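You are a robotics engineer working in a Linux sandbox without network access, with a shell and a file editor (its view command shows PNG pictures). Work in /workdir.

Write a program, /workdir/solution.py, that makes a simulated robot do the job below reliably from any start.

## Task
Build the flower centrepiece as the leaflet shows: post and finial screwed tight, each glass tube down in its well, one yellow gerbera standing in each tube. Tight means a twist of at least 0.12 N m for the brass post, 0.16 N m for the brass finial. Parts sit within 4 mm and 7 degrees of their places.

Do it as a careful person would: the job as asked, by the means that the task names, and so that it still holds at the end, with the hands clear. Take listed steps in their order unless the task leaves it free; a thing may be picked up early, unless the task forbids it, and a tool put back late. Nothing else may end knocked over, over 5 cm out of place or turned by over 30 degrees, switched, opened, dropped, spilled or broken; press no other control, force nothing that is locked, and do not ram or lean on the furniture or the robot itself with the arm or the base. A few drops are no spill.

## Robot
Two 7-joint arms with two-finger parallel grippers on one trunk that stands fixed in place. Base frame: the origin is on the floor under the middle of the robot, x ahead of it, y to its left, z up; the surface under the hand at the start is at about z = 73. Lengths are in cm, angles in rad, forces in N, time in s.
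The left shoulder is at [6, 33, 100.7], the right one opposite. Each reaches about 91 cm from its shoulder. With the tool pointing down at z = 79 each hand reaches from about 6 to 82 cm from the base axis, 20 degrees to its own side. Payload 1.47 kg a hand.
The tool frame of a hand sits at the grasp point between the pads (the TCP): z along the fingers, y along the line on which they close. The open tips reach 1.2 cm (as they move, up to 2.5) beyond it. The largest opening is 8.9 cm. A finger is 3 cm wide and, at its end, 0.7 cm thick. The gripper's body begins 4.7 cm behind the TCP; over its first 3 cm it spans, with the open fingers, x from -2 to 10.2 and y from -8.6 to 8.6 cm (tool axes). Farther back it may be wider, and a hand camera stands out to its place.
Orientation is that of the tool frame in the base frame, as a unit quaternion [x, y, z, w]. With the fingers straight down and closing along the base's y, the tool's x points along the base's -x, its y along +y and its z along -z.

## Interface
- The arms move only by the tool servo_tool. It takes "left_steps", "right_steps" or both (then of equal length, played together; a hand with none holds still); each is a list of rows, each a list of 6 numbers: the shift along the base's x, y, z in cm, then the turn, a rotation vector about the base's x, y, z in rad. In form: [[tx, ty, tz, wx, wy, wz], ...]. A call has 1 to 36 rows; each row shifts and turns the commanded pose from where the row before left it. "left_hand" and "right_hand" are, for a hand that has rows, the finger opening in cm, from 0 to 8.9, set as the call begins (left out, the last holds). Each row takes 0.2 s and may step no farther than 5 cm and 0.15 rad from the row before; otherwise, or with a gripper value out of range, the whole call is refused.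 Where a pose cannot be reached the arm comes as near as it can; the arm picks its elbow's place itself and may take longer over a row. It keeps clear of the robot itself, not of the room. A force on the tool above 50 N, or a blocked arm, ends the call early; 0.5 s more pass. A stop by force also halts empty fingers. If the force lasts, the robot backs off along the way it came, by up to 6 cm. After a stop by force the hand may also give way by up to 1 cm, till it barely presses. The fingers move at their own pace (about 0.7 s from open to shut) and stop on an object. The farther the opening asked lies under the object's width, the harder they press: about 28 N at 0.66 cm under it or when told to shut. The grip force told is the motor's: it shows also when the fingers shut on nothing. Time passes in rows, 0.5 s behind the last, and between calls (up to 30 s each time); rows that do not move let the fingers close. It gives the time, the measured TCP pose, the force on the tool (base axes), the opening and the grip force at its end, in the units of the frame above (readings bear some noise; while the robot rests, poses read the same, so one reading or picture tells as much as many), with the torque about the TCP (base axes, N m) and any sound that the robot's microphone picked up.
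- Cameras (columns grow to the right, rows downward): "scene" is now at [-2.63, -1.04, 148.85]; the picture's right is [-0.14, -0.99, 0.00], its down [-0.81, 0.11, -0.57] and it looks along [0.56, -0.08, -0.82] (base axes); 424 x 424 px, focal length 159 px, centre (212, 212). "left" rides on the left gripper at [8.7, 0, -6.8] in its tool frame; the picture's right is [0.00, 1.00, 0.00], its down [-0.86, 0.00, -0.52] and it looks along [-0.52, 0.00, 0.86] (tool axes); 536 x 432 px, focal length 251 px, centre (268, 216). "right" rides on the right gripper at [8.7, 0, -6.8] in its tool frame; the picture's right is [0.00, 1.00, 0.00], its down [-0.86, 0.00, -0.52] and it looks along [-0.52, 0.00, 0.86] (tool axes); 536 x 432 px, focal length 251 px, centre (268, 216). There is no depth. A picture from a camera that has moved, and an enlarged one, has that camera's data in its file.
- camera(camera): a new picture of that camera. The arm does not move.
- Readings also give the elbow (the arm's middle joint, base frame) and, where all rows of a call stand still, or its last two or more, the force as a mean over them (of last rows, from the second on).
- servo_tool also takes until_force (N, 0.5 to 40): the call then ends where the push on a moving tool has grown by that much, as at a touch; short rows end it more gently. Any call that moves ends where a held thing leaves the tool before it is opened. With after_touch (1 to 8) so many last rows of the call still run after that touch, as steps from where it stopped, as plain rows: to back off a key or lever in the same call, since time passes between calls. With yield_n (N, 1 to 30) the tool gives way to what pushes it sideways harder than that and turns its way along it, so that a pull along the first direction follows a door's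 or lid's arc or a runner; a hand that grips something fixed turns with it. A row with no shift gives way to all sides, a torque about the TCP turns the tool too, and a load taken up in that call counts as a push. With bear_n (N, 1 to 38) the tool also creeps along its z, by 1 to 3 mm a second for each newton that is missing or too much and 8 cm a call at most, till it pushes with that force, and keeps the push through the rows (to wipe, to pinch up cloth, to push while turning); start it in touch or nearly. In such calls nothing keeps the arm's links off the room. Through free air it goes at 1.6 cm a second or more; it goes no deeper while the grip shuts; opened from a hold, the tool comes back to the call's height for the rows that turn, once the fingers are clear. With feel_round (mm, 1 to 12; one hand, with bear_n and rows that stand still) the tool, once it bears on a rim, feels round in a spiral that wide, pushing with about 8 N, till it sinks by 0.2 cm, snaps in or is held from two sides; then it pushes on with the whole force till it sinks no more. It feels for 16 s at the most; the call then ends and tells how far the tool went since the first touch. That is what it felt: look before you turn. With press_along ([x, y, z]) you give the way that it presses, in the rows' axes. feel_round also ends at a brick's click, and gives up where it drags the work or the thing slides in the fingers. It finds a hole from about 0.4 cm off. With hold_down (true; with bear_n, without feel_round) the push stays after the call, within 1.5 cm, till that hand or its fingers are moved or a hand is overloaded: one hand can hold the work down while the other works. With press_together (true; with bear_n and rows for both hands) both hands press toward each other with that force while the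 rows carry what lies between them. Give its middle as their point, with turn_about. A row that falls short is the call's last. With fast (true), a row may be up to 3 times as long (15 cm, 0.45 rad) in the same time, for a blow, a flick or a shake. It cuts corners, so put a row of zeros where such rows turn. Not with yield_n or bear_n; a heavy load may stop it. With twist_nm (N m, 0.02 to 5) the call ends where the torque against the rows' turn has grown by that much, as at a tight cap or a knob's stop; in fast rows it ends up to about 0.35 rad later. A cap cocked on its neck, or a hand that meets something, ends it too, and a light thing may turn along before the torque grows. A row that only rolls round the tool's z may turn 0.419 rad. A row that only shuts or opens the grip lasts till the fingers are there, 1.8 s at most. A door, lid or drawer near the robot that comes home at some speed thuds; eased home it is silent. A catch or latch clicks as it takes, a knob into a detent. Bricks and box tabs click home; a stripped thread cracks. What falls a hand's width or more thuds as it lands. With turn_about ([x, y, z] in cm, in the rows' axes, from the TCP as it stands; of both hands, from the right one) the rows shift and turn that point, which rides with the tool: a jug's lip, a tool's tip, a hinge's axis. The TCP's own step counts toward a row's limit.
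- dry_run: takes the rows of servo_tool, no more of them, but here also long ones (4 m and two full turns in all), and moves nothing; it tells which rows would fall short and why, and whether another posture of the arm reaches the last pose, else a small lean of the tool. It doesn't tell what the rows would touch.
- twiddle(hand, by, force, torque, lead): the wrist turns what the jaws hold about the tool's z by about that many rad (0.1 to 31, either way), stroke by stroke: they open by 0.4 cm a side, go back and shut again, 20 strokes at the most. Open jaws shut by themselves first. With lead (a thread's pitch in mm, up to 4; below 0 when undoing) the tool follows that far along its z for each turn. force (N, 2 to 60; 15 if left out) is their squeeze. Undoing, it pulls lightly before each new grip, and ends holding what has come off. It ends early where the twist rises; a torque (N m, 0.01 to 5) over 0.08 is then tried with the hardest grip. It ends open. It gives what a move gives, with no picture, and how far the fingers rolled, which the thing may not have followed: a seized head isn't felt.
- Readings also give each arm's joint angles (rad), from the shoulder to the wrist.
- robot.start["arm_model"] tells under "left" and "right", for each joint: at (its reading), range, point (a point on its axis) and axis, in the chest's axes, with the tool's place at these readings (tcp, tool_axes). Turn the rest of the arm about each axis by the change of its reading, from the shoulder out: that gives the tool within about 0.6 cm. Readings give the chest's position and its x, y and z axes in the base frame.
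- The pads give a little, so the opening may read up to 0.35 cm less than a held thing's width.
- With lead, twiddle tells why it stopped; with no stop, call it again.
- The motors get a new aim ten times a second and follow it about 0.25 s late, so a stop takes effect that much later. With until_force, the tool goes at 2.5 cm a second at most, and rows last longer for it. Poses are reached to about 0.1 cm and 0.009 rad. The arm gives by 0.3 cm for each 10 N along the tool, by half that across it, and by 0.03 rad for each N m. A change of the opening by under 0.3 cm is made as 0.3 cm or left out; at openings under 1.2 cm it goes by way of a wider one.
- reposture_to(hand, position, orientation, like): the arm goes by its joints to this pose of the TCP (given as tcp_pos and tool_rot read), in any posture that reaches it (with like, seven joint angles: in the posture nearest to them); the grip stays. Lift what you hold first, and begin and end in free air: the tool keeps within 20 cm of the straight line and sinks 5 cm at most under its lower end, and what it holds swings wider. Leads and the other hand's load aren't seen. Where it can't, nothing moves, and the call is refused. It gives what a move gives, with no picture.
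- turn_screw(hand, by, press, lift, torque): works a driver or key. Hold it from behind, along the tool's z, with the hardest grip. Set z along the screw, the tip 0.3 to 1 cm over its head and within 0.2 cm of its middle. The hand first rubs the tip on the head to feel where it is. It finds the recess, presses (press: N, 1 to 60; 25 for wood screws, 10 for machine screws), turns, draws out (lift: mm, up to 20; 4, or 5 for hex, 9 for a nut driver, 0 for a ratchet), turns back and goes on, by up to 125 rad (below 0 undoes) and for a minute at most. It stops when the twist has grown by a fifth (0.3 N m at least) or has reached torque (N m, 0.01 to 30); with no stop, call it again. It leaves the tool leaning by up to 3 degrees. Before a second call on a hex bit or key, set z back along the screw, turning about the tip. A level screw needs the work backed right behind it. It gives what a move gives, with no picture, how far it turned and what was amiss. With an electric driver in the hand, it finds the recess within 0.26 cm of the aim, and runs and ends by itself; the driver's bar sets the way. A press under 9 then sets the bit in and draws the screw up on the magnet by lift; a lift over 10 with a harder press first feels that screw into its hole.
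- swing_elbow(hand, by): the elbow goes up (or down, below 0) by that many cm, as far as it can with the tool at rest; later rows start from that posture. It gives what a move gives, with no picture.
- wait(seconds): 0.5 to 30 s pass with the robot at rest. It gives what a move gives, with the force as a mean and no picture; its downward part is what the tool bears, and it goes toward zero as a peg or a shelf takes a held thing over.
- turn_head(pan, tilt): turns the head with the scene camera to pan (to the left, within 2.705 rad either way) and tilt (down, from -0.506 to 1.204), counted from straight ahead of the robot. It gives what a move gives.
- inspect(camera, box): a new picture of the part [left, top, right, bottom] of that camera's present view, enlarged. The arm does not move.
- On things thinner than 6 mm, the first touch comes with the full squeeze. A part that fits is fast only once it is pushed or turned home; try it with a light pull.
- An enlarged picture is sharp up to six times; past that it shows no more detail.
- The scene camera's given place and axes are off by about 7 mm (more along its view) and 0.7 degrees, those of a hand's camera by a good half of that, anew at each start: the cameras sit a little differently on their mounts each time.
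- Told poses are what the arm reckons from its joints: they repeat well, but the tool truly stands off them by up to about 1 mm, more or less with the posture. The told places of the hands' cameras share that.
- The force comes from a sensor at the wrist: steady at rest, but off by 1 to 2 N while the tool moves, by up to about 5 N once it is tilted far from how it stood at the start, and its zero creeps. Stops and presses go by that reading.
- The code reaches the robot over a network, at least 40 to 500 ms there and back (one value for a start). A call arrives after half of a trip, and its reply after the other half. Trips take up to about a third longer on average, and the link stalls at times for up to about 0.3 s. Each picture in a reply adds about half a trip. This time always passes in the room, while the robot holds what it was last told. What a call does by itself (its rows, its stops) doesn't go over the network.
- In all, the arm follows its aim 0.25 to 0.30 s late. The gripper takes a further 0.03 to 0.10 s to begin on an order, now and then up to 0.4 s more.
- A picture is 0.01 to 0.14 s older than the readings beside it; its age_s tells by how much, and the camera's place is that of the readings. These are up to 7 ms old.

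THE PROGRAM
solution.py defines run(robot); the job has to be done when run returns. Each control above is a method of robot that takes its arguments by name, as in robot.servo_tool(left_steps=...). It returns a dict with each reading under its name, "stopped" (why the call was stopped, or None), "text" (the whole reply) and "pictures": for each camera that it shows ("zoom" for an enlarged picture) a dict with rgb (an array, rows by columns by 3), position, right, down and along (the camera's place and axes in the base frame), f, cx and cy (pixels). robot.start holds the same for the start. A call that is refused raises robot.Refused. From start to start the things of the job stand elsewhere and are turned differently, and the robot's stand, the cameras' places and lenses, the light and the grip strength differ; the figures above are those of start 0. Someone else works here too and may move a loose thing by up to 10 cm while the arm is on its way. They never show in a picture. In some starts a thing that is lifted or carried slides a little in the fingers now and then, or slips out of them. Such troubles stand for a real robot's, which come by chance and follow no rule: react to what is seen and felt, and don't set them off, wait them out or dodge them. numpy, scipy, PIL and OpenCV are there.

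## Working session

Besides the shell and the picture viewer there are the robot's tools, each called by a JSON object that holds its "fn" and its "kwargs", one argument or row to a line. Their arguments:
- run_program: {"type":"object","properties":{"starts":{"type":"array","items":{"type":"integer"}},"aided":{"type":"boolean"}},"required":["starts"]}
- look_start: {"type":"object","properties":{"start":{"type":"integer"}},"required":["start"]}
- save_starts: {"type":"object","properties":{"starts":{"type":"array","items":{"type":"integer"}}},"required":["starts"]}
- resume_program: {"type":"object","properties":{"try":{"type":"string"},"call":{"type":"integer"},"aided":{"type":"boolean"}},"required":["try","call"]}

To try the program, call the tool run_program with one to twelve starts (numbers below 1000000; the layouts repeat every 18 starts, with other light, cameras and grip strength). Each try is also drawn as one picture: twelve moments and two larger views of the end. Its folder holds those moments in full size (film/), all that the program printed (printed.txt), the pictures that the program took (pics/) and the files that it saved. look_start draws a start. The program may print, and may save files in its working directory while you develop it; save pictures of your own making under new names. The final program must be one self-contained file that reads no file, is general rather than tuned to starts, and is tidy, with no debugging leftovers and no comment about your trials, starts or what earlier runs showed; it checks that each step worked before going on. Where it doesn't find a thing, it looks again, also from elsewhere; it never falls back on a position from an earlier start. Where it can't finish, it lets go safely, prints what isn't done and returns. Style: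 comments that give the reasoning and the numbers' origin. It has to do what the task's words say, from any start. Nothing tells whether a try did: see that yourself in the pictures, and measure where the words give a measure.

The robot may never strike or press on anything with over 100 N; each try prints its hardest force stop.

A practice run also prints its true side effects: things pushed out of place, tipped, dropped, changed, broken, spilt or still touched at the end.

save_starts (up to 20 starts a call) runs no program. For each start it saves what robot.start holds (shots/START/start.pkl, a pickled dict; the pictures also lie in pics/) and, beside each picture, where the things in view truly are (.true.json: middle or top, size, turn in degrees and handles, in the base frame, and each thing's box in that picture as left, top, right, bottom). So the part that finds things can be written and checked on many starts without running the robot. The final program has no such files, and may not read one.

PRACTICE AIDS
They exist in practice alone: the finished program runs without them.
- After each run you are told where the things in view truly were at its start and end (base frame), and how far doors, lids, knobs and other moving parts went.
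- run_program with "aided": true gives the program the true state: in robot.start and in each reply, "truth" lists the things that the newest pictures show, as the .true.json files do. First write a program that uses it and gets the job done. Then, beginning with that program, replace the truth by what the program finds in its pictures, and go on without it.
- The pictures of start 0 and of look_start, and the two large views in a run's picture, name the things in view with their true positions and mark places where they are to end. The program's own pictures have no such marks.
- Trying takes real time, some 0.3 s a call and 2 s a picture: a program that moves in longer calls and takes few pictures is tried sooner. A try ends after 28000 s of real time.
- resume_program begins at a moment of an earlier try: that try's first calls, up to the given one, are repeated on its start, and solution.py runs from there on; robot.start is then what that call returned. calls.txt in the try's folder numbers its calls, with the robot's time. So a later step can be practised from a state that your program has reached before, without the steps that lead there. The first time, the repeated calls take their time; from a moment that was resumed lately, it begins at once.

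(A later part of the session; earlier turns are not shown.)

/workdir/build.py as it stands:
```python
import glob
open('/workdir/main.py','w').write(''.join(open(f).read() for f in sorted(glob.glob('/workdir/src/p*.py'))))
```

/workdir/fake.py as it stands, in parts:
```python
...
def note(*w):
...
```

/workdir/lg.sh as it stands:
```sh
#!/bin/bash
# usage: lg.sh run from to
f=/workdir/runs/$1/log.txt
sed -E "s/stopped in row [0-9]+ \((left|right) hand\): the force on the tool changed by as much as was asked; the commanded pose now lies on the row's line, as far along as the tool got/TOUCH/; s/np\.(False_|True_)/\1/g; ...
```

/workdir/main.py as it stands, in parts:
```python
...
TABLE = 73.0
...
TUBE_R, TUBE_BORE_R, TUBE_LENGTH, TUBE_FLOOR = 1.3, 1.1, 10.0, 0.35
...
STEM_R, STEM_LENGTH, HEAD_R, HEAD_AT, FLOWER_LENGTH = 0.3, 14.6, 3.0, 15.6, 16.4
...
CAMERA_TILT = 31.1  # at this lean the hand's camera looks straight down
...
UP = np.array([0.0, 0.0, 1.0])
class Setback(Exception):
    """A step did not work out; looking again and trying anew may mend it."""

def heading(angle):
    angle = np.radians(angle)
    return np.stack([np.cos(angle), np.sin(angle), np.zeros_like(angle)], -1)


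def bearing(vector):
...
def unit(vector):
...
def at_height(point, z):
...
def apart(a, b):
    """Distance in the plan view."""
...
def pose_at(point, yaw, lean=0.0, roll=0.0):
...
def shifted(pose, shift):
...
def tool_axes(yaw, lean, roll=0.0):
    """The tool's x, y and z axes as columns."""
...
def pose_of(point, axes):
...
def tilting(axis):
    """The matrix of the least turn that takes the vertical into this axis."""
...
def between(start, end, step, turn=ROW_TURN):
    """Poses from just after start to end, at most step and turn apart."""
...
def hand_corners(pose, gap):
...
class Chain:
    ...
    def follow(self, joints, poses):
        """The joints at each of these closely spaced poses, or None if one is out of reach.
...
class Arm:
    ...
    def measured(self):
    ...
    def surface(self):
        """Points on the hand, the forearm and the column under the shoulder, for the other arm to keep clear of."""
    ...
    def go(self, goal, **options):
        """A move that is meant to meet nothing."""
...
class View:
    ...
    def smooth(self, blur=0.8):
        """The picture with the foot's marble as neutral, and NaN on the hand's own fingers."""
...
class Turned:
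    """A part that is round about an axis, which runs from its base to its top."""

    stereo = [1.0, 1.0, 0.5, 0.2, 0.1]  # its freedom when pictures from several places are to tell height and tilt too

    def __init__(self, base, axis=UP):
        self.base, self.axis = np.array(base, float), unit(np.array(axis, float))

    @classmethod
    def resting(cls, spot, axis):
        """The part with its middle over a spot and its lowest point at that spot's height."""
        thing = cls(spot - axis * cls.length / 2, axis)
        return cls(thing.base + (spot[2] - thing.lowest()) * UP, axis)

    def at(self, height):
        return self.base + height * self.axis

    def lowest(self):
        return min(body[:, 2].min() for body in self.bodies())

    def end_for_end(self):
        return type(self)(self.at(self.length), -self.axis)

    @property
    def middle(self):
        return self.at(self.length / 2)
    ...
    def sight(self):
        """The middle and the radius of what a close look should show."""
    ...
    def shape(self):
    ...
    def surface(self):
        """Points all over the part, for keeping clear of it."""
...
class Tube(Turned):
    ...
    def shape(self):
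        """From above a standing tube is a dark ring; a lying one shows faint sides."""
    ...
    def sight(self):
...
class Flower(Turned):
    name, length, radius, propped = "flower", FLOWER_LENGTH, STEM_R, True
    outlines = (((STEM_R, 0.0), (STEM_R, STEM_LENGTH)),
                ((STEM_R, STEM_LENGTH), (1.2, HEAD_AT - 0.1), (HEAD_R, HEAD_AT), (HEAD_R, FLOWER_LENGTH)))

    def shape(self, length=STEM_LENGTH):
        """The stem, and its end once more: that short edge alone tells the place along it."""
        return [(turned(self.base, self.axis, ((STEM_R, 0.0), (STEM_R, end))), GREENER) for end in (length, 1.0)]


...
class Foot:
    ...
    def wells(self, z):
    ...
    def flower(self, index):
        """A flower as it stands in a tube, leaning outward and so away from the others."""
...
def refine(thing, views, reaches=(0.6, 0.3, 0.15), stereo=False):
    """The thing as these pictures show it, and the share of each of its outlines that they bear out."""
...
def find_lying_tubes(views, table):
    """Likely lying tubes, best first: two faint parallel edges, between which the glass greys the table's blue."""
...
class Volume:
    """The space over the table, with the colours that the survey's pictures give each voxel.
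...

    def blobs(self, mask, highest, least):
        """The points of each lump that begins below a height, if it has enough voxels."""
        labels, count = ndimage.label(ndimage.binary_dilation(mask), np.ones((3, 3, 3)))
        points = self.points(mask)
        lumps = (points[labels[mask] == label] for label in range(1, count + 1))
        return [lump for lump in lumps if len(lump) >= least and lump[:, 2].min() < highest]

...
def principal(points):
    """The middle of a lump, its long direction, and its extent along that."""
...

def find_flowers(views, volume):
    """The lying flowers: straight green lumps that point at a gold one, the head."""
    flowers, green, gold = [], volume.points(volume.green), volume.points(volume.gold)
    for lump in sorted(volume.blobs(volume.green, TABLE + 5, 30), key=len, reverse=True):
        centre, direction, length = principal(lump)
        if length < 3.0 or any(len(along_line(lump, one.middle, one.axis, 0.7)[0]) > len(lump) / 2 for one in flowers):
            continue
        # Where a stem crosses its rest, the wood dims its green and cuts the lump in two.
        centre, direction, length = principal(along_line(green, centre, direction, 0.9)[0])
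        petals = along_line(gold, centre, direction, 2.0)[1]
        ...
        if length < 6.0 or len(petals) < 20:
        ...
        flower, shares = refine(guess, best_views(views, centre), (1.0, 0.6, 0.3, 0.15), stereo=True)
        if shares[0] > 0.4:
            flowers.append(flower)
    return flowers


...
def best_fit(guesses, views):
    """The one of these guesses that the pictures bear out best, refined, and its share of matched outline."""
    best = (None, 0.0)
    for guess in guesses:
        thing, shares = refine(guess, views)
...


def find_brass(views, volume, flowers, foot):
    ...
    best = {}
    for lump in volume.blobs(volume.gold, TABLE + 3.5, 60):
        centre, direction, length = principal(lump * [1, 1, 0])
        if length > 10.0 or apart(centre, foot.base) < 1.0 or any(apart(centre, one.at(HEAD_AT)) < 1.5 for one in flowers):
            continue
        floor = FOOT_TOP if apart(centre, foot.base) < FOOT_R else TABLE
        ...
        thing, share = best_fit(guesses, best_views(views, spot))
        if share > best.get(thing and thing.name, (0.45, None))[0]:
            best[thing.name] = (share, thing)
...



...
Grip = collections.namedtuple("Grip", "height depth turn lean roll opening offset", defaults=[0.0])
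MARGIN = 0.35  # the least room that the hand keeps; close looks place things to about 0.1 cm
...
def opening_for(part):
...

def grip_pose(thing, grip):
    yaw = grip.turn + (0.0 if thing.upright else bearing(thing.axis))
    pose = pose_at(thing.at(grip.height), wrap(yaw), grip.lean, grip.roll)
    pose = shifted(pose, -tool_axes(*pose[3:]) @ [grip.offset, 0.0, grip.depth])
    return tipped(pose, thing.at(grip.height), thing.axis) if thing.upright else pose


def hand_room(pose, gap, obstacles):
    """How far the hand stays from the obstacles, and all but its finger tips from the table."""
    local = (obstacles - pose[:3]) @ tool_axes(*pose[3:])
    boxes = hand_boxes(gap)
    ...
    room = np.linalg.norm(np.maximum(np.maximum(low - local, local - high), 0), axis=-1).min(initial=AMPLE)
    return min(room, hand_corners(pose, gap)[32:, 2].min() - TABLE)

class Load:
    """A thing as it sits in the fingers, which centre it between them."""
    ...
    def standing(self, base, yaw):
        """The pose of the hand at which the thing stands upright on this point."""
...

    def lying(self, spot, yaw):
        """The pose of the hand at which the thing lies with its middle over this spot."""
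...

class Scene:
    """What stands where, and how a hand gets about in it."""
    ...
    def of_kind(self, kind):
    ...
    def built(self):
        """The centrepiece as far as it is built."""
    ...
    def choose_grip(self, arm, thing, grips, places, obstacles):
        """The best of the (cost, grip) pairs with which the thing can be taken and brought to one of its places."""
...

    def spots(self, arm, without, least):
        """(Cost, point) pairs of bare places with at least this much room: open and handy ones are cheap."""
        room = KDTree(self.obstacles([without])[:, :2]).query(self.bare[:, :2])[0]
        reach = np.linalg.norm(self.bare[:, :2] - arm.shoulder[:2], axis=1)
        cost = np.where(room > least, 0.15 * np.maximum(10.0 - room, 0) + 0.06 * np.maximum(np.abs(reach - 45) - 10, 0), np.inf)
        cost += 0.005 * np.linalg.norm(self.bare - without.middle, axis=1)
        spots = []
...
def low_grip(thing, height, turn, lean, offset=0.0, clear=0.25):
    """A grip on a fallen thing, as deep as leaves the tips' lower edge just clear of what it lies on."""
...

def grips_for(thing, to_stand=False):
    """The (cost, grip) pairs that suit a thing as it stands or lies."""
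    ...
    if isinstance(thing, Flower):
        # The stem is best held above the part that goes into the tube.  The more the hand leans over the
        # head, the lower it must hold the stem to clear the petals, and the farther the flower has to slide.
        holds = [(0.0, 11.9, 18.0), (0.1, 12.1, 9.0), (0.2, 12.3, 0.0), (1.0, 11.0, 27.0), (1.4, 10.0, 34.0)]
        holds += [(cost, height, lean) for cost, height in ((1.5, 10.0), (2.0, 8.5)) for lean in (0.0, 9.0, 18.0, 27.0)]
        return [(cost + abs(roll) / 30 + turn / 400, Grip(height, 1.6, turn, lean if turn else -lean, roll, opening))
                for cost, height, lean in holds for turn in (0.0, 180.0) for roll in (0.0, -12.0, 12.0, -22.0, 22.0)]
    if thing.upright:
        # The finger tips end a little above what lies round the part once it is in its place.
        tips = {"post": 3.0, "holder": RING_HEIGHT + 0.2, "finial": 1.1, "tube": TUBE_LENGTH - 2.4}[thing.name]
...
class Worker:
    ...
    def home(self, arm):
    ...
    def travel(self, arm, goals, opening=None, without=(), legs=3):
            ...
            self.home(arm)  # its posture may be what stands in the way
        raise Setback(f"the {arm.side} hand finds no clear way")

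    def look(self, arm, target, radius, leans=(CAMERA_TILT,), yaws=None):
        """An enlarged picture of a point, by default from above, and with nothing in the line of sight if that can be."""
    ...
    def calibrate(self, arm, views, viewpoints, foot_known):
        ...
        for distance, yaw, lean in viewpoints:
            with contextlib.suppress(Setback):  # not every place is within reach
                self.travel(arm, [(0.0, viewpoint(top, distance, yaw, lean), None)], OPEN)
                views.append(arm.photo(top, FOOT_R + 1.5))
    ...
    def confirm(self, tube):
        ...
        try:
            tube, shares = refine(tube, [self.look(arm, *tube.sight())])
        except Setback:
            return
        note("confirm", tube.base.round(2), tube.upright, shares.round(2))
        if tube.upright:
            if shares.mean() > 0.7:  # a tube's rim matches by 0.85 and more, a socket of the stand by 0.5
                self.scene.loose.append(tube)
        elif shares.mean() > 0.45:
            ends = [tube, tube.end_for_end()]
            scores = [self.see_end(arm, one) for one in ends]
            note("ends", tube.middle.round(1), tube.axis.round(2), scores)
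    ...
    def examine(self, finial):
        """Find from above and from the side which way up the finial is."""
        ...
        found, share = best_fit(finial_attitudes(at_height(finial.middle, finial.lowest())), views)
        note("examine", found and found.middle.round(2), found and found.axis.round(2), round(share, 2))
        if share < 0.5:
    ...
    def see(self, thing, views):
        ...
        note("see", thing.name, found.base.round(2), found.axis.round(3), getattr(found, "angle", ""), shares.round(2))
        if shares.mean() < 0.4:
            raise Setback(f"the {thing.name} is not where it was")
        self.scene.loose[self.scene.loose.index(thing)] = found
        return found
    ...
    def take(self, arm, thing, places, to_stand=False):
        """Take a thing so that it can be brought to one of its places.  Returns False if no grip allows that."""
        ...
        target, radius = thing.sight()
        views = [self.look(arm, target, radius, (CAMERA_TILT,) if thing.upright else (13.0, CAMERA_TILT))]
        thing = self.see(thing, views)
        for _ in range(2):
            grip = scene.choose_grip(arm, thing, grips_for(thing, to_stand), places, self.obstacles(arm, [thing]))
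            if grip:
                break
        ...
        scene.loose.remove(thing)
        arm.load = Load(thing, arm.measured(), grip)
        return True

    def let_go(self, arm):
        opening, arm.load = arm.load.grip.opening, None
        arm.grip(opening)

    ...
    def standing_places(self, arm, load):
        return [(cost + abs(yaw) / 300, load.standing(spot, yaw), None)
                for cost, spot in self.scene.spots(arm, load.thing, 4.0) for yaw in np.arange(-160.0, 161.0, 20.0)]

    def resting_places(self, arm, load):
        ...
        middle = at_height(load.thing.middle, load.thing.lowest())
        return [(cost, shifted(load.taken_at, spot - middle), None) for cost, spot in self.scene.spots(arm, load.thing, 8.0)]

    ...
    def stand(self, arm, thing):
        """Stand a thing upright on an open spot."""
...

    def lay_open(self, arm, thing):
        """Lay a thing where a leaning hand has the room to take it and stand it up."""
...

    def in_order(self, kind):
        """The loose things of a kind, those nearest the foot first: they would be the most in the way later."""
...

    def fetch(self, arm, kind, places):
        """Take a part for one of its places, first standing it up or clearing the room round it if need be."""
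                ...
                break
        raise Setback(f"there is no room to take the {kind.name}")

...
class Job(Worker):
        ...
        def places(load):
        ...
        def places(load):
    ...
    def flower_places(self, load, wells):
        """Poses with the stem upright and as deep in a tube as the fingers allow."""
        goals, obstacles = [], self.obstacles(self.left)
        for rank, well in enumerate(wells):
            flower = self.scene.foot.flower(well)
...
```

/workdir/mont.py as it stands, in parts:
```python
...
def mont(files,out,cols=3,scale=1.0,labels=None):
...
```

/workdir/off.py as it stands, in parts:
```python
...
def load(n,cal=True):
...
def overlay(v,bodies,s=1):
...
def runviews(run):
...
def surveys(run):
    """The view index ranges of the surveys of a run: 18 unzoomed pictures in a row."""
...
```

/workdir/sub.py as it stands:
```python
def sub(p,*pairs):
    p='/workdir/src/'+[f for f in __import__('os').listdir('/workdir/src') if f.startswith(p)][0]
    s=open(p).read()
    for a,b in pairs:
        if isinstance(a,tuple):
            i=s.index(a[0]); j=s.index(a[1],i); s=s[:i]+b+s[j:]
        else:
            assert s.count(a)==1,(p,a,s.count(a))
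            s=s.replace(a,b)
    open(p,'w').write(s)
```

View /workdir/view/a.png

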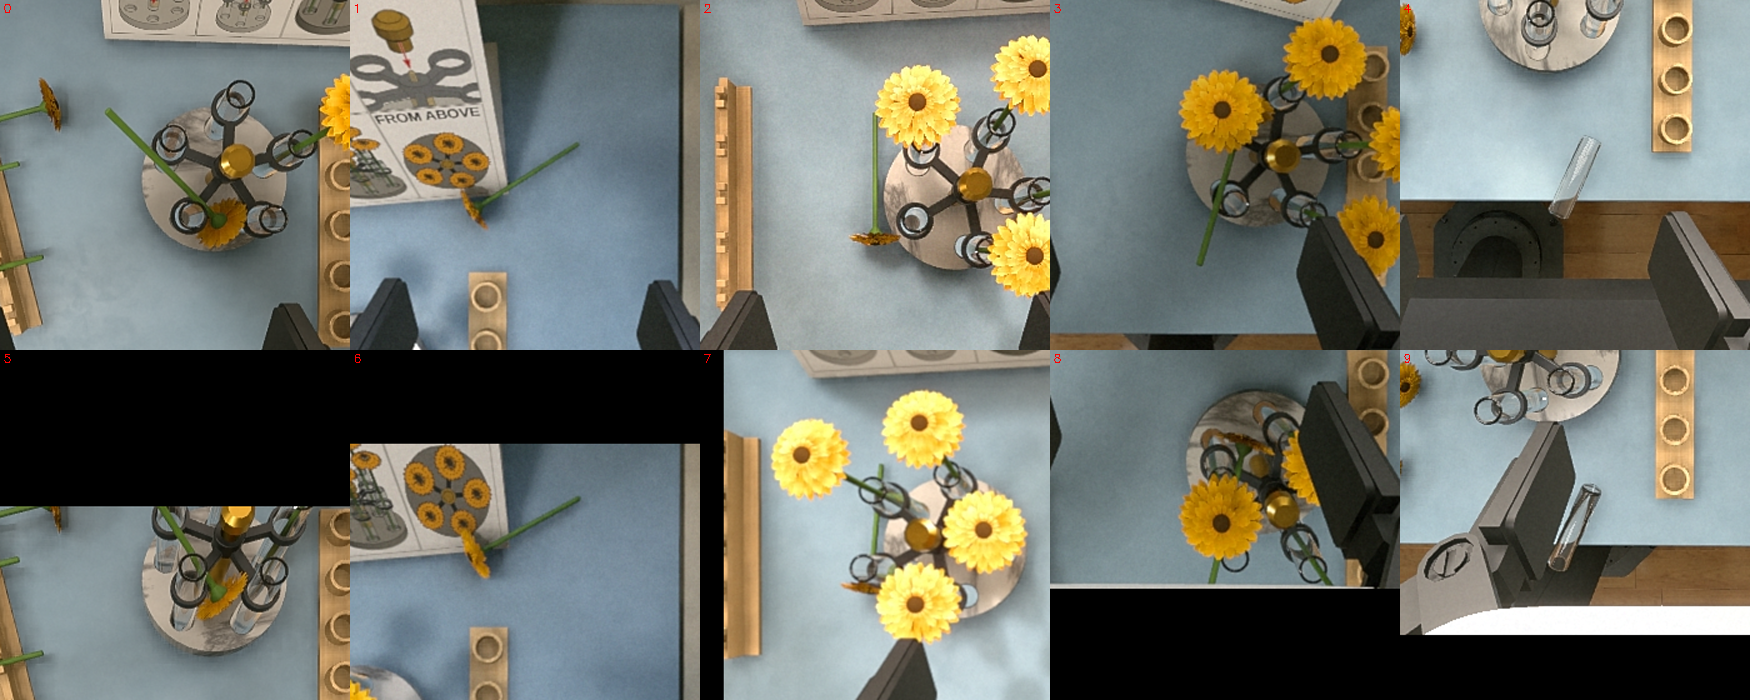

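```bash
cd /workdir && ./lg.sh 027_start9 700 | grep -E "confirm|ends|PRINT|end |see|set down|grip" | head -40; cat > t10.py <<'E'
from off import *
get,D,S=surveys(f'027_start9/')
for s in S[-3:]:
    V=[get(i) for i in range(*s)]
    L=find_lying_tubes(V,D['table']); p=(31.2,-15.7)
    print(s,' '.join('%s(%.1f,%.1f)%.2f'%('*' if apart(t.middle,p)<3 else '',*t.middle[:2],sc) for t,sc in L[:12]))
E
python3 t10.py
```

```text
#704 v128 PRINT Setback: the tube slipped out of the fingers. 
#776 v149 confirm [ 41.81 -39.14 74.3 ] False [0.77] 
#781 v150 end 0.22 0.58 
#786 v151 end 0.92 0.2 
#786 v151 ends [ 45.5 -35.8 74.3] [ 0.74 0.67 -0. ] [(-0.3666666666666667), (0.7166666666666666)] TRUE [45.5, -35.9, 74.3] yaw -47.0 tilt 90 z [72.5, 76.1]
#791 v152 confirm [ 40.84 -22.84 74.3 ] False [0.79] 
#796 v153 end 1.0 0.17 
#801 v154 end 0.2 0.53 
#801 v154 ends [ 37.2 -19.4 74.3] [-0.73 0.69 0. ] [(0.8333333333333334), (-0.3333333333333333)] TRUE [36.8, -19.1, 74.3] yaw 47.0 tilt 90 z [72.6, 76.0]
#806 v155 see tube [ 49.15 -32.34 74.3 ] [-0.73 -0.68 0. ] [0.94] TRUE [45.5, -35.9, 74.3] yaw -47.0 tilt 90 z [72.5, 76.1]
#806 v155 grip tube [ 6.5 2.56 180. 45. 0. 4.6 0. ] 
#811 v156 see tube [ 49.12 -32.35 74.3 ] [-0.73 -0.68 0. ] [0.92] TRUE [45.5, -35.9, 74.3] yaw -47.0 tilt 90 z [72.5, 76.1]
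#817 v156 gripped 2.56 [ 0.03 0.01 -0. ] [-0.8 0.5 -0.3] 
#821 v156 set down TOUCH [0.14 0.01 0.04] [-0.4 1.2 0.4] est [ 45.34 -40.79 78.04] TRUE [45.3, -40.8, 78.0] yaw -38.0 tilt 1 z [73.0, 83.0]
#827 v157 see tube [ 45.27 -40.73 72.94] [0. 0. 1.] [1.] TRUE [45.3, -40.9, 78.0] yaw -38.0 tilt 0 z [73.0, 83.0]
#827 v157 grip tube [7.6 2.45 0. 0. 0. 4.6 0. ] 
#831 v158 see tube [ 45.27 -40.75 72.99] [0. 0. 1.] [0.9] TRUE [45.3, -40.9, 78.0] yaw -38.0 tilt 0 z [73.0, 83.0]
#838 v158 gripped 2.56 [-0.04 -0.01 0.03] [-0.1 0.8 -0.4] 
#856 v161 see tube [ 40.34 -22.44 74.3 ] [-0.73 0.69 0. ] [0.54] TRUE [36.8, -19.1, 74.3] yaw 47.0 tilt 90 z [72.6, 76.0]
#856 v161 grip tube [ 6.5 2.56 180. 45. 0. 4.6 0. ] 
#861 v162 see tube [ 40.41 -22.36 74.3 ] [-0.73 0.68 0. ] [0.8] TRUE [36.8, -19.1, 74.3] yaw 47.0 tilt 90 z [72.6, 76.0]
#868 v162 gripped 2.56 [-0.03 0.02 -0.03] [-0.4 0.3 -1.1] 
#869 v162 PRINT Setback: the tube slipped out of the fingers. 
#937 v182 confirm [ 45.68 -25.63 73.2 ] True [0.17] 
#941 v183 confirm [ 37.22 -18.4 74.3 ] False [0.44] 
#946 v184 confirm [29.43 -5.58 74.3 ] False [0.21] 
#950 v185 confirm [36.36 40.22 74.3 ] False [0.25] 
#950 v185 PRINT Setback: no loose tube is to be seen. 
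#1021 v205 confirm [ 37.34 -18.44 74.3 ] False [0.42] 
#1025 v206 confirm [91.78 42.22 74.3 ] False [0.46] 
#1031 v207 end 0.25 0.03 
#1033 v207 ends [86.8 42.5 74.3] [-1. 0.06 -0. ] [(0.21666666666666667), 0.0] TRUE [58.1, -10.3, 79.0] yaw 132.0 tilt 0 z [74.0, 84.0]
#1038 v208 confirm [29.32 1.31 74.3 ] False [0.17] 
#1038 v208 PRINT Setback: no loose tube is to be seen. 
#1044 v208 PRINT Not done: tube 5, flower 1, flower 2, flower 3, flower 4, flower 5, last look. 
(128, 146) (45.6,-35.5)0.52 (37.4,-19.6)0.46 (27.6,5.4)0.19 (34.5,-16.8)0.19 (42.6,-38.2)0.18 (48.9,-33.1)0.17 (37.4,45.2)0.17 (46.8,43.5)0.16 (47.6,39.0)0.16 (27.8,1.4)0.16 (28.4,-10.6)0.12
(162, 180) *(32.7,-16.2)0.36 (27.6,-0.7)0.21 (37.4,45.6)0.20 (38.6,-51.3)0.19 (57.3,-51.4)0.17 (47.6,39.2)0.16 (47.3,44.9)0.16 (34.5,-51.4)0.16 (42.6,-51.4)0.16 (50.4,-51.6)0.15 (78.8,-29.4)0.15 (61.4,-51.6)0.14
(185, 203) *(32.9,-16.3)0.36 (86.9,42.5)0.26 (27.8,6.0)0.22 (37.5,45.2)0.21 (47.1,44.3)0.17 *(29.6,-13.5)0.17 (47.6,38.7)0.17 (82.8,42.8)0.16 (28.2,10.1)0.14 (86.6,16.1)0.13 (75.6,-29.1)0.12 (28.2,-6.3)0.12
```

```bash
cd /workdir && grep -E "#86[89]|#870" runs/027_start9/log.txt | cut -c1-250; grep -E "^(868|869|870) " runs/027_start9/calls.txt | cut -c1-400; grep -h "held thing left" runs/027*/log.txt | cut -c1-100; cat > t10.py <<'E'
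from off import *
get,D,S=surveys(f'027_start9/')
t=Tube([37.22,-18.4,74.3],[-0.92,0.39,0])
print(get(182).pose)
ims=[overlay(get(182),t.shape()),get(160).rgb[:,:,::-1],get(161).rgb[:,:,::-1]]
mont(ims,'view/a.png',3,1.0)
E
python3 t10.py
```

```text
#868 t1404 v162 gripped 2.56 [-0.03  0.02 -0.03] [-0.4  0.3 -1.1] 
   #869 servo_tool: stopped in row 7 (right hand): the held thing left the tool; the commanded pose is now the measured one
#869 t1406 v162 PRINT Setback: the tube slipped out of the fingers. 
868 1404.1 s servo_tool
869 1406.0 s servo_tool
870 1407.0 s wait
   #869 servo_tool: stopped in row 7 (right hand): the held thing left the tool; the commanded pose 
[ 29.669 -13.802  86.026 -37.895  31.1     0.   ]
```

View /workdir/view/a.png

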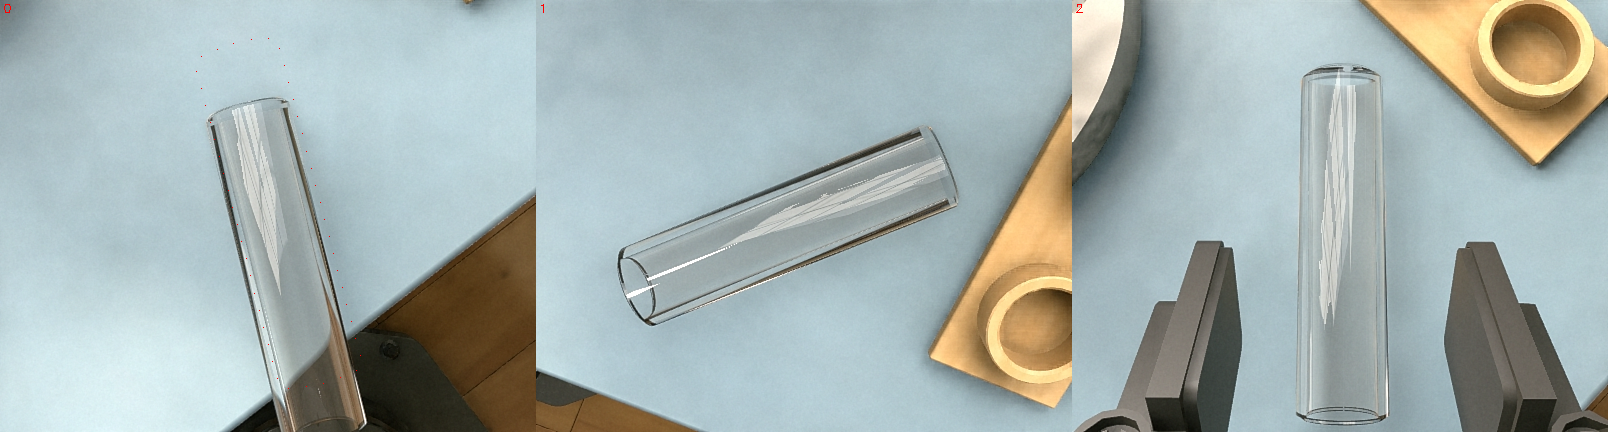

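```bash
cd /workdir && cat > t10.py <<'E'
from off import *
C={}
for n,p in ((2,(57.9,-16.7,84.3)),(3,(75.7,-32.5,74.7)),(5,(57.3,2.7,74.6)),(6,(48.5,-4,83.3))):
    get,D,S=surveys(f'027_start{n}/'); V=[get(i) for i in range(*S[-1])]; p=np.array(p)
    vol=Volume(V,D['table']); print(n,p,D['scene'].foot.base,D['scene'].flowers)
    for l in vol.blobs(vol.green,100,15):
        c,d,L=principal(l)
        if apart(c,p)<14: print('  green',len(l),c,d,round(L,1))
    for l in vol.blobs(vol.gold,100,15):
        c,d,L=principal(l)
        if apart(c,p)<14: print('  gold',len(l),c,d,round(L,1))
    for f in find_flowers(V,vol): print('  F',f.middle,f.axis)
E
python3 t10.py; grep -E "see flower|survey" runs/027_start2/log.txt | tail -5 | sed 's/array//g; s/np.False_//g' | cut -c1-330
```

```text
2 [ 57.9 -16.7  84.3] [ 59.308 -22.131  73.   ] {3}
  green 224 [ 56.792 -17.963  83.243] [0.519 0.673 0.527] 10.6
  green 29 [ 61.141 -28.407  83.407] [ 0.031 -0.035  0.999] 4.4
  gold 187 [ 53.405 -21.764  81.182] [ 0.578 -0.675  0.459] 4.9
  gold 562 [ 59.39  -22.162  83.463] [-0.095  0.096  0.991] 4.6
  gold 176 [ 61.69  -26.023  84.999] [-0.435 -0.795  0.422] 3.6
  F [48.139  5.574 75.854] [-0.252  0.968 -0.002]
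  F [65.676  3.722 75.802] [ 0.254 -0.967 -0.006]
  F [58.806  8.348 75.782] [-0.251  0.968 -0.001]
3 [ 75.7 -32.5  74.7] [ 50.312 -12.229  73.   ] {0, 4}
  green 345 [ 76.314 -33.532  74.537] [-0.541  0.827  0.153] 13.4
  gold 595 [ 72.705 -25.975  76.188] [0.915 0.382 0.129] 6.8
  gold 177 [ 75.338 -21.701  77.391] [-0.023 -0.053  0.998] 3.7
  gold 184 [ 76.682 -27.178  79.   ] [-0.003 -0.004  1.   ] 3.6
  gold 181 [ 77.087 -21.574  80.592] [-0.006 -0.063  0.998] 3.7
  gold 194 [ 77.881 -24.98   81.828] [-0.105  0.027  0.994] 4.5
  F [41.604 16.232 75.864] [0.093 0.996 0.01 ]
  F [ 75.572 -32.293  74.633] [-0.547  0.819  0.173]
  F [52.567 15.2   75.83 ] [ 0.094  0.996 -0.001]
5 [57.3  2.7 74.6] [54.66  -6.756 73.   ] {0, 2, 3, 4}
  green 231 [58.373  2.81  74.434] [-0.987 -0.015  0.161] 13.5
  gold 444 [49.85   2.581 76.003] [0.05  0.01  0.999] 5.6
  gold 23 [54.7   -6.721 75.869] [-0.125 -0.2   -0.972] 3.6
  gold 372 [54.609 -6.824 83.067] [-0.193  0.165  0.967] 5.1
  gold 22 [59.238 -2.879 85.462] [0.836 0.54  0.097] 1.8
  gold 16 [61.852 -9.238 85.53 ] [ 0.94  -0.321  0.112] 2.2
  F [57.057  2.783 74.63 ] [-0.986 -0.013  0.168]
6 [48.5 -4.  83.3] [50.425 -8.981 73.   ] {0, 2, 3, 4}
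  green 21 [ 44.9   -12.338  82.996] [-0.     0.101 -0.995] 4.4
  green 202 [48.287 -3.883 83.4  ] [-0.882  0.306  0.359] 14.6
  green 26 [ 51.388 -15.535  83.391] [ 0.043  0.121 -0.992] 3.6
  gold 585 [54.424 -6.545 82.758] [ 0.279 -0.396 -0.875] 8.0
  gold 651 [50.606 -9.288 82.504] [-0.154  0.226  0.962] 6.6
  gold 33 [ 49.534 -13.927  84.624] [-0.438  0.22   0.872] 2.4
  gold 21 [56.363 -5.377 84.966] [ 0.225 -0.731 -0.645] 2.3
  gold 85 [ 45.117 -10.665  85.36 ] [0.993 0.116 0.012] 2.4
#995 t1552 v202 see flower [63.62 11.64 75.83] [ 0.25 -0.97 -0.01]  [0.96 0.85] TRUE [65.7, 3.8, 75.9] yaw -60.0 tilt 90 z [73.0, 78.7]
#1000 t1559 v203 see flower [63.64 11.59 75.89] [ 0.25 -0.97 -0.  ]  [0.67 0.  ] TRUE [65.7, 3.8, 75.9] yaw -60.0 tilt 90 z [73.0, 78.7]
#1064 t1636 v221 survey [('flower', ([48.1,  5.6, 75.9]), ), ('flower', ([65.7,  3.7, 75.8]), ), ('flower', ([58.8,  8.3, 75.8]), )] 
#1071 t1661 v223 see flower [63.62 11.66 75.85] [ 0.25 -0.97 -0.01]  [0.96 0.83] TRUE [65.7, 3.8, 75.9] yaw -60.0 tilt 90 z [73.0, 78.7]
#1076 t1668 v224 see flower [63.57 11.71 75.72] [ 0.26 -0.97  0.01]  [0.67 0.  ] TRUE [65.7, 3.8, 75.9] yaw -60.0 tilt 90 z [73.0, 78.7]
```

```bash
cd /workdir && grep -E "grip flower" runs/027_start2/log.txt | tail -2; cat > t10.py <<'E'
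from off import *
get,D=runviews(f'027_start2/')
f=Flower([63.64,11.59,75.89],[0.25,-0.97,0]); f=refine(f,[get(222),get(223)],stereo=True)[0]
v=get(223)
im=overlay(v,f.shape()); im[~np.isfinite(v.smooth()[...,0])]//=3
mont([overlay(get(222),f.shape()),im],'view/a.png',2,1.3)
E
python3 t10.py; grep -h "see flower" runs/02[467]*/log.txt | sed -E 's/.*\]  \[([0-9. ]+)\].*/\1/' | awk '{if($2<0.5||$1<0.5) print}' | tr '\n' ';'
```

```text
#995 t1552 v202 grip flower [12.1  1.6  0.  -9.  22.   2.6  0. ] 
#1071 t1661 v223 grip flower [12.1  1.6  0.  -9.  22.   2.6  0. ] 
0.48 0.5 ;0.62 0.48;0.48 0.58;0.49 0.36;0.44 0.56;0.48 0.42;0.6  0.19;0.52 0.48;0.12 0.19;0.56 0.46;0.38 0.54;0.27 0.62;0.81 0.33;0.29 0.19;0.54 0.17;0.4  0.19;0.62 0.  ;0.67 0.  ;0.67 0.  ;
```

View /workdir/view/a.png

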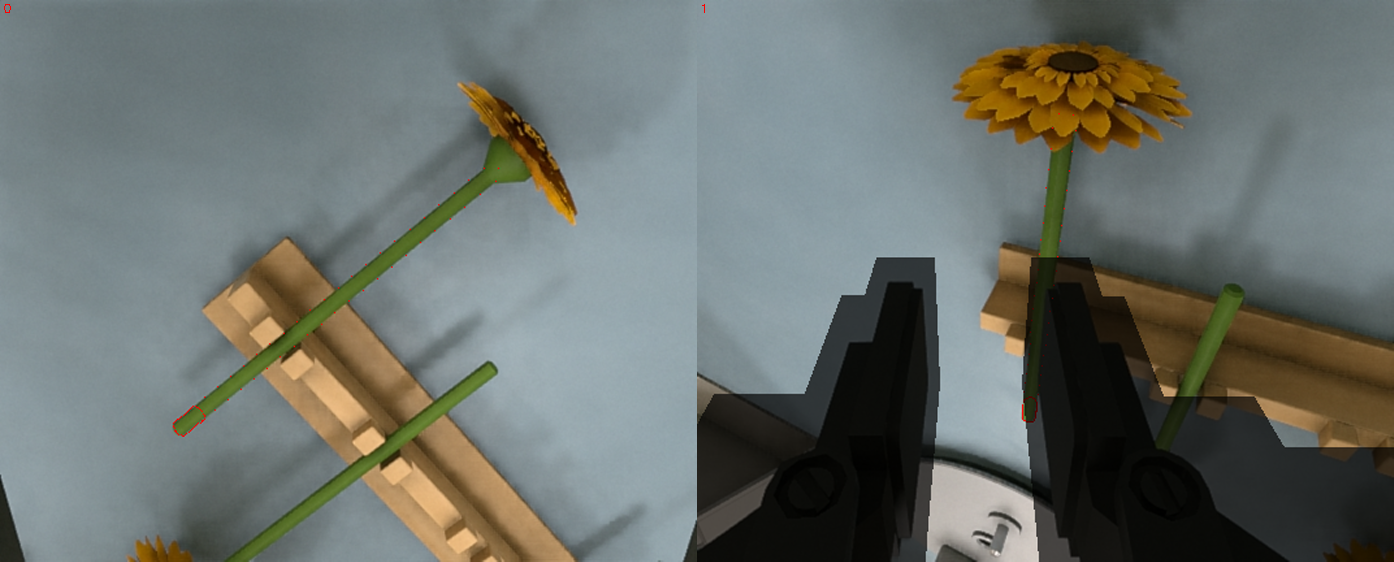

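```bash
cd /workdir && python3 - <<'E'
from sub import sub
sub('p0',('''def heading(angle):''','''class NoWay(Setback):
    """A hand cannot get to where it should."""


def heading(angle):'''))
sub('p4',('''    name, length, radius, propped = "flower", FLOWER_LENGTH, STEM_R, True
''','''    name, length, radius = "flower", FLOWER_LENGTH, STEM_R
    upright, propped = False, True  # it can neither stand by itself nor lie flat
'''),
('''    def at(self, height):
        return self.base + height * self.axis

    def lowest(self):
        return min(''','''    @classmethod
    def lying(cls, spot, way):
        """The part on its side over a spot, with its top end toward a heading."""
        return cls.resting(spot, unit(heading(way) + cls.slope * UP))

    def at(self, height):
        return self.base + height * self.axis

    def lowest(self):
        return min('''),
('''    stereo = [1.0, 1.0, 0.5, 0.2, 0.1]  # its''','''    slope = 0.0  # of its axis, when it lies on the table
    stereo = [1.0, 1.0, 0.5, 0.2, 0.1]  # its'''),
('''    upright, propped = False, True  # it can neither stand by itself nor lie flat
''','''    upright, propped = False, True  # it can neither stand by itself nor lie flat
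    slope = (HEAD_R - STEM_R) / HEAD_AT
'''))
sub('p5',('''def find_flowers(views, volume):
    """The lying flowers: straight green lumps that point at a gold one, the head."""''','''def find_flowers(views, volume, foot):
    """The loose flowers: straight green lumps that point at a gold one, the head."""'''),
('volume.blobs(volume.green, TABLE + 5, 30)','volume.blobs(volume.green, 30)'),
('''        if shares[0] > 0.4:
''','''        planted = flower.axis[2] > 0.97 and any(apart(flower.at(8.0), well) < TUBE_R for well in foot.wells(0.0))
        if shares[0] > 0.4 and not planted:
'''),
('''    def blobs(self, mask, highest, least):
        """The points of each lump that begins below a height, if it has enough voxels."""''','''    def blobs(self, mask, least):
        """The points of each lump that has enough voxels."""'''),
('if len(lump) >= least and lump[:, 2].min() < highest]','if len(lump) >= least]'),
('''volume.blobs(volume.gold, TABLE + 3.5, 60):
        centre, direction, length = principal(lump * [1, 1, 0])
        if length > 10.0 or apart(centre, foot.base) < 1.0 or any(apart(centre, one.at(HEAD_AT)) < 1.5 for one in flowers):
''','''volume.blobs(volume.gold, 60):
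        centre, direction, length = principal(lump * [1, 1, 0])
        taken = [foot.base] + [flower.at(HEAD_AT) for flower in flowers]
        if length > 10.0 or lump[:, 2].min() > TABLE + 3.5 or any(apart(centre, point) < 1.2 for point in taken):
'''))
sub('p6',(('def grip_pose','def hand_room'),'''def grip_pose(thing, grip):
    if thing.upright:
        axes = tilting(thing.axis) @ tool_axes(grip.turn, grip.lean)
    else:
        roll = Rotation.from_rotvec(np.radians(grip.roll) * thing.axis).as_matrix()
        axes = roll @ tool_axes(grip.turn + bearing(thing.axis), grip.lean)
    return pose_of(thing.at(grip.height) - axes @ [grip.offset, 0.0, grip.depth], axes)


'''),
('''    return min(room, hand_corners(pose, gap)[32:, 2].min() - TABLE)''','''    above = hand_corners(pose, gap)[:, 2] - TABLE
    return min(room, above[32:].min()) if above.min() > 0.05 else 0.0'''),
(('    def lying(self, spot, yaw)','class Scene'),'''    def lying(self, laid):
        """The pose of the hand, its closing line level, at which the thing lies like this one."""
        side = np.sign(self.axis[0])  # whether its top end points toward the camera
        yaw = bearing(side * laid.axis)
        lean = np.degrees(np.arctan(self.axis[2] / self.axis[0]) + side * np.arcsin(laid.axis[2]))
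        return pose_at(laid.base - tool_axes(yaw, lean) @ self.base, yaw, lean)


'''),
('''    def spots(self, arm, without, least):''','''    def way_out(self, arm, obstacles):
        """The shift, often none, after which the load can rise with the least brushing against other things."""
        tree, points = KDTree(obstacles), arm.load.surface(arm.pose)

        def brushes(shift):
            path = np.r_[np.linspace(0.0 * shift, shift, 21)[1:], shift + np.arange(1.0, 20.0, 0.5)[:, None] * UP]
            return (tree.query(points + path[:, None], distance_upper_bound=0.5)[0] < 0.5).sum()

        if not brushes(UP):
            return np.zeros(3)
        shifts = [far * heading(way) + rise * UP for far in (0.0, 2.0, 4.0, 8.0, 12.0)
                  for way in np.arange(0.0, 360.0, 30.0 if far else 360.0) for rise in (0.5, 2.0, 5.0)]
        for shift in sorted(shifts, key=lambda shift: brushes(shift) + np.linalg.norm(shift[:2])):
            path = between(arm.pose, shifted(arm.pose, shift), 1.0)
            if arm.chain.follow(arm.joints, path) and all(hand_room(pose, arm.gap, obstacles) > MARGIN for pose in path):
                return shift
        return np.zeros(3)

    def spots(self, arms, without, least):'''),
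('''        reach = np.linalg.norm(self.bare[:, :2] - arm.shoulder[:2], axis=1)
        cost = np.where(room > least, 0.15 * np.maximum(10.0 - room, 0) + 0.06 * np.maximum(np.abs(reach - 45) - 10, 0), np.inf)
''','''        cost = np.where(room > least, 0.15 * np.maximum(10.0 - room, 0), np.inf)
        for arm in arms:  # a hand works best 35 to 55 cm from its shoulder
            reach = np.linalg.norm(self.bare[:, :2] - arm.shoulder[:2], axis=1)
            cost += 0.06 * np.maximum(np.abs(reach - 45.0) - 10.0, 0)
'''),
('''def grips_for(thing, to_stand=False):''','''def stem_grips(flower, to_stand):
    """Grips on a flower's stem: for planting it, or else any that gets hold of it.  Tilts are toward its head."""
    rise, grips = np.degrees(np.arcsin(flower.axis[2])), []
    if to_stand:
        # The stem is best held above the part that goes into the tube.  The more the hand leans over the
        # head, the lower it must hold the stem to clear the petals, and the farther the flower has to slide.
        holds = [(0.0, 11.9, 18.0), (0.1, 12.1, 9.0), (0.2, 12.3, 0.0), (1.0, 11.0, 27.0), (1.4, 10.0, 34.0)]
        holds += [(cost, height, tilt) for cost, height in ((1.5, 10.0), (2.0, 8.5)) for tilt in (0.0, 9.0, 18.0, 27.0)]
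        rolls = (0.0, -12.0, 12.0, -22.0, 22.0)
    else:
        holds = [(abs(height - 11.0) / 8 + abs(tilt) / 60, height, tilt) for height in (11.0, 8.5, 6.0, 4.0, 2.5)
                 for tilt in (-65.0, -50.0, -35.0, -20.0, 0.0, 15.0, 30.0) if height + tilt / 15 < 12.5]
        rolls = (0.0, -22.0, 22.0, -45.0, 45.0, -90.0, 90.0)
    for (cost, height, tilt), turn, roll in itertools.product(holds, (0.0, 180.0), rolls):
        lean = tilt - rise if turn else rise - tilt
        grip = Grip(height, 1.6, turn, lean, roll, opening_for(flower))
        if not to_stand and flower.at(height)[2] < TABLE + 2.0 and abs(lean) < 70.0:
            # Close to the table, only the lower corner of the pads gets round the stem.
            grip = low_grip(flower, height, turn, lean, -np.clip(lean / 20, -1.0, 1.0))._replace(roll=roll)
        lean, roll = grip_pose(flower, grip)[4:]
        if -45.0 < lean < 85.0 and abs(roll) < 46.0:
            grips.append((cost + abs(roll) / 30 + turn / 400, grip))
    return grips


def grips_for(thing, to_stand=False):'''),
(('        # The stem is best held above the part that goes into the tube.  The more the hand leans over the\n        # head, the lower it must hold the stem to clear the petals, and the farther the flower has to slide.\n        holds = [(0.0, 11.9, 18.0), (0.1, 12.1, 9.0), (0.2, 12.3, 0.0), (1.0, 11.0, 27.0), (1.4, 10.0, 34.0)]\n        holds += [(cost, height, lean)','    if thing.upright:\n        # The finger'),'        return stem_grips(thing, to_stand)\n'))
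sub('p7',('raise Setback(f"the {arm.side} hand finds no clear way")','raise NoWay(f"the {arm.side} hand finds no clear way")'),
('find_flowers(views, volume)','find_flowers(views, volume, scene.foot)'),
('''        try:
            tube, shares = refine(tube, [self.look(arm, *tube.sight())])
        except Setback:
            return
        note("confirm", tube.base.round(2), tube.upright, shares.round(2))
        if tube.upright:
            if shares.mean() > 0.7:  # a tube's rim matches by 0.85 and more, a socket of the stand by 0.5
                self.scene.loose.append(tube)
        elif shares.mean() > 0.45:
''','''        try:
            view = self.look(arm, *tube.sight())
        except NoWay:
            return
        # The survey tells little of where along its axis a lying tube is.
        slides = (0.0,) if tube.upright else (0.0, -1.0, 1.0, -2.0, 2.0)
        tube, share = best_fit([Tube(tube.at(slide), tube.axis) for slide in slides], [view])
        note("confirm", tube.base.round(2), tube.upright, round(share, 2))
        if tube.upright:
            if share > 0.7:  # a tube's rim matches by 0.85 and more, a socket of the stand by 0.5
                self.scene.loose.append(tube)
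        elif share > 0.4:
'''),
('''            with contextlib.suppress(Setback):
                return openness''','''            with contextlib.suppress(NoWay):
                return openness'''),
('''        if shares.mean() < 0.4:
            raise Setback(f"the {thing.name} is not where it was")
''','''        if max(shares[0], shares.mean()) < 0.35:  # the fingers may hide all but a part of its main outline
            views[-1].arm.shunned.append(views[-1].arm.goal)
            raise Setback(f"the {thing.name} is not where it was")
'''),
('''        views = [self.look(arm, target, radius, (CAMERA_TILT,) if thing.upright else (13.0, CAMERA_TILT))]
''','''        try:
            views = [self.look(arm, target, radius, (CAMERA_TILT,) if thing.upright else (13.0, CAMERA_TILT))]
        except NoWay:
            return False
'''),
('''        arm.load = Load(thing, arm.measured(), grip)
''','''        arm.load = Load(thing, arm.measured(), grip)
        shift = scene.way_out(arm, self.obstacles(arm))
        if shift.any():
            note("way out", shift.round(1))
            arm.go(shifted(arm.pose, shift), step=1.0, until_force=8.0)
'''),
('self.scene.spots(arm, load.thing, 4.0)','self.scene.spots([arm], load.thing, 4.0)'),
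('self.scene.spots(arm, load.thing, 8.0)','self.scene.spots([arm], load.thing, 8.0)'),
(('    def lay_open','    def in_order'),'''    def lay_open(self, arm, thing, taker, places):
        """Lay a thing where the taker's hand has the room to take it and bring it upright to one of its places."""
        scene = self.scene
        self.home(self.left)
        self.home(self.right)
        obstacles = self.obstacles(taker, [thing])
        near_things, near_bare = KDTree(obstacles), KDTree(scene.bare[:, :2])

        def suits(laid):
            points = laid.surface()
            if near_things.query(points)[0].min() < 1.5 or near_bare.query(points[:, :2])[0].max() > 3.5:
                return False
            grips = [(cost, grip) for cost, grip in grips_for(laid, True)
                     if hand_room(grip_pose(laid, grip), grip.opening, obstacles) > 2 * MARGIN]
            return grips and scene.choose_grip(taker, laid, grips, places, obstacles)

        spots = scene.spots([arm, taker], thing, 4.0)
        choices = ((cost, spot, bearing(taker.shoulder - spot) + turn) for turn in (-70, 70, -35, 35, 0, -110, 110, -150, 150)
                   for cost, spot in spots)
        # A round thing rolls a little when it is let go, so the choice has to hold to either side.
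        choices = [(cost, thing.lying(spot, way)) for cost, spot, way in itertools.islice(
            (one for one in choices if all(suits(thing.lying(one[1], one[2] + off)) for off in (-10.0, 10.0))), 16)]
        note("lay open", arm.side, [(laid.middle.round(0), round(bearing(laid.axis))) for _, laid in choices])
        return bool(choices) and self.shift(arm, thing, lambda load: [(cost, load.lying(laid), None) for cost, laid in choices])

'''),
(('    def fetch','        raise Setback(f"there is no room'),'''    def make_ready(self, arm, index, places):
        """Do one thing that helps to take this loose part: stand it up, lay it open, or move a tube out of the way."""
        loose = self.scene.loose  # a close look replaces the part in this list

        def on_the_spot(load):
            return [(0.0, load.standing(at_height(load.thing.middle, TABLE), yaw), None) for yaw in range(0, 360, 30)]

        if isinstance(loose[index], Flower):
            if any(self.lay_open(helper, loose[index], arm, places) for helper in (self.left, self.right)):
                return True
        elif not loose[index].upright:
            if self.stand(arm, loose[index]) or any(self.lay_open(helper, loose[index], arm, on_the_spot)
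                                                    for helper in (self.right, self.left)):
                return True
        middle = loose[index].middle
        near = [tube for tube in self.scene.of_kind(Tube) if tube.upright and 0.0 < apart(tube.base, middle) < 14.0]
        return any(self.stand(arm, tube) for tube in sorted(near, key=lambda tube: apart(tube.base, middle)))

    def fetch(self, arm, kind, places):
        """Take a part for one of its places, first making it ready for that if need be."""
        for _ in range(8):
            if kind is Finial:
                self.examine(self.in_order(kind)[0])
            order = [self.scene.loose.index(thing) for thing in self.in_order(kind)]
            for index in order:
                thing = self.scene.loose[index]
                if (thing.upright or kind is Flower) and self.take(arm, thing, places, kind is Flower):
                    return
                if kind is Flower and self.make_ready(arm, index, places):  # each planted one leaves less room
                    break
            else:
                if kind is Flower or not any(self.make_ready(arm, index, places) for index in reversed(order)):
                    break
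'''))
sub('p5',('''    best = (None, 0.0)
    for guess in guesses:''','''    best = (guesses[0], 0.0)
    for guess in guesses:'''),('best.get(thing and thing.name, (0.45, None))','best.get(thing.name, (0.45, None))'))
sub('p7',('note("examine", found and found.middle.round(2), found and found.axis.round(2), round(share, 2))','note("examine", found.middle.round(2), found.axis.round(2), round(share, 2))'))
sub('p8',('''        goals, obstacles = [], self.obstacles(self.left)
''','''        goals, obstacles = [], np.concatenate([thing.surface() for thing in self.scene.built()])
'''))
E
grep -n "shift(self" -A8 src/p7*; cat fake.py | head -50
```

```text
316:    def shift(self, arm, thing, places, to_stand=False):
317-        """Move a thing to another place on the table; returns False if it can't be taken."""
318-        if not self.take(arm, thing, places, to_stand):
319-            return False
320-        self.set_down(arm, places(arm.load))
321-        return True
322-
323-    def stand(self, arm, thing):
324-        """Stand a thing upright on an open spot."""
"""Offline kinematic rehearsal of the job with the surveyed scenes."""
from off import *
import main, copy, warnings; warnings.simplefilter('ignore')
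ST=pickle.load(open('shots/0/start.pkl','rb'))
def ik(chain,q,pos,R):
    for _ in range(200):
        tcp,tool,pts,ax=chain.forward(q); e=np.r_[(pos-tcp)/100,Rotation.from_matrix(R@tool.T).as_rotvec()]
        if abs(e).max()<2e-4: break
        J=np.r_[np.cross(ax,tcp-pts).T/100,ax.T]; d=J.T@np.linalg.solve(J@J.T+1e-4*np.eye(6),e); q=q+d*min(1,.2/abs(d).max())
    return q
class FR:
    Refused=KeyError
    def __init__(s):
        s.start=ST; s.st={k:v for k,v in ST.items() if k.startswith(('left_','right_'))}; s.ch={h:Chain(ST,h) for h in('left','right')}; s.n=0
    def set(s,h,pos,R,q):
        s.st[h+'_tcp_pos']=pos; s.st[h+'_tool_rot']=Rotation.from_matrix(R).as_quat(); s.st[h+'_joint angles']=q
    def rep(s,**k): s.n+=1; return dict(s.st,**{'stopped':None,**k})
    def servo_tool(s,**k):
        for h in('left','right'):
            if h+'_steps' in k:
                pos=np.array(s.st[h+'_tcp_pos']); R=Rotation.from_quat(s.st[h+'_tool_rot']).as_matrix(); q=np.array(s.st[h+'_joint angles'])
                for r in k[h+'_steps']:
                    assert np.linalg.norm(r[:3])<=5 and np.linalg.norm(r[3:])<=.15,r
                    pos=pos+r[:3]; R=Rotation.from_rotvec(r[3:]).as_matrix()@R; q=ik(s.ch[h],q,pos,R)
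                s.set(h,pos,R,q)
                if h+'_hand' in k: s.st[h+'_finger_gap']=k[h+'_hand'] or s.width
                if k.get('until_force')==4.0 and h=='right': s.st[h+'_tcp_pos']=pos+[0,0,.6]; return s.rep(stopped='touch')
        return s.rep()
    def wait(s,**k): return s.rep()
    def twiddle(s,**k): return s.rep(stopped='rose to the torque')
    def reposture_to(s,hand,position,orientation,like):
        R=Rotation.from_quat(orientation).as_matrix(); s.set(hand,np.array(position),R,ik(s.ch[hand],np.array(like),np.array(position),R)); return s.rep()
class FJ(Job):
    def __init__(s,n):
        super().__init__(FR()); s.n=n
        for a in(s.left,s.right): a.photo=lambda *a,**k:None
    def survey(s):
        if s.surveys: raise SystemExit
        s.surveys=1
        F,things,plan,bare,h=pickle.load(open(f'scenes/{s.n}.pkl','rb')); s.scene.foot=F; s.scene.loose=things
        class V: pass
        V.plan=plan; V.ground=lambda t:(bare,h); s.map_clutter(V)
    def see(s,t,v): s.robot.width=2*t.radius; return t
    def see_foot(s,a,v=None): pass
    def look_at_holder(s): s.look(s.right,at_height(s.scene.foot.base,POST_TOP),9,distance=26.); return 0
    def wrench(s,p,t): s.lift_off(p); return True
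    def see_stem(s): pass
def note(*w):
    if w[0]=='grip': out.append('%s(%.1f,%d,%d,%d)'%(w[1][:2],w[2][0],*w[2][2:5]))
    if w[0]=='plant': out.append('>%d'%w[3][3])
```

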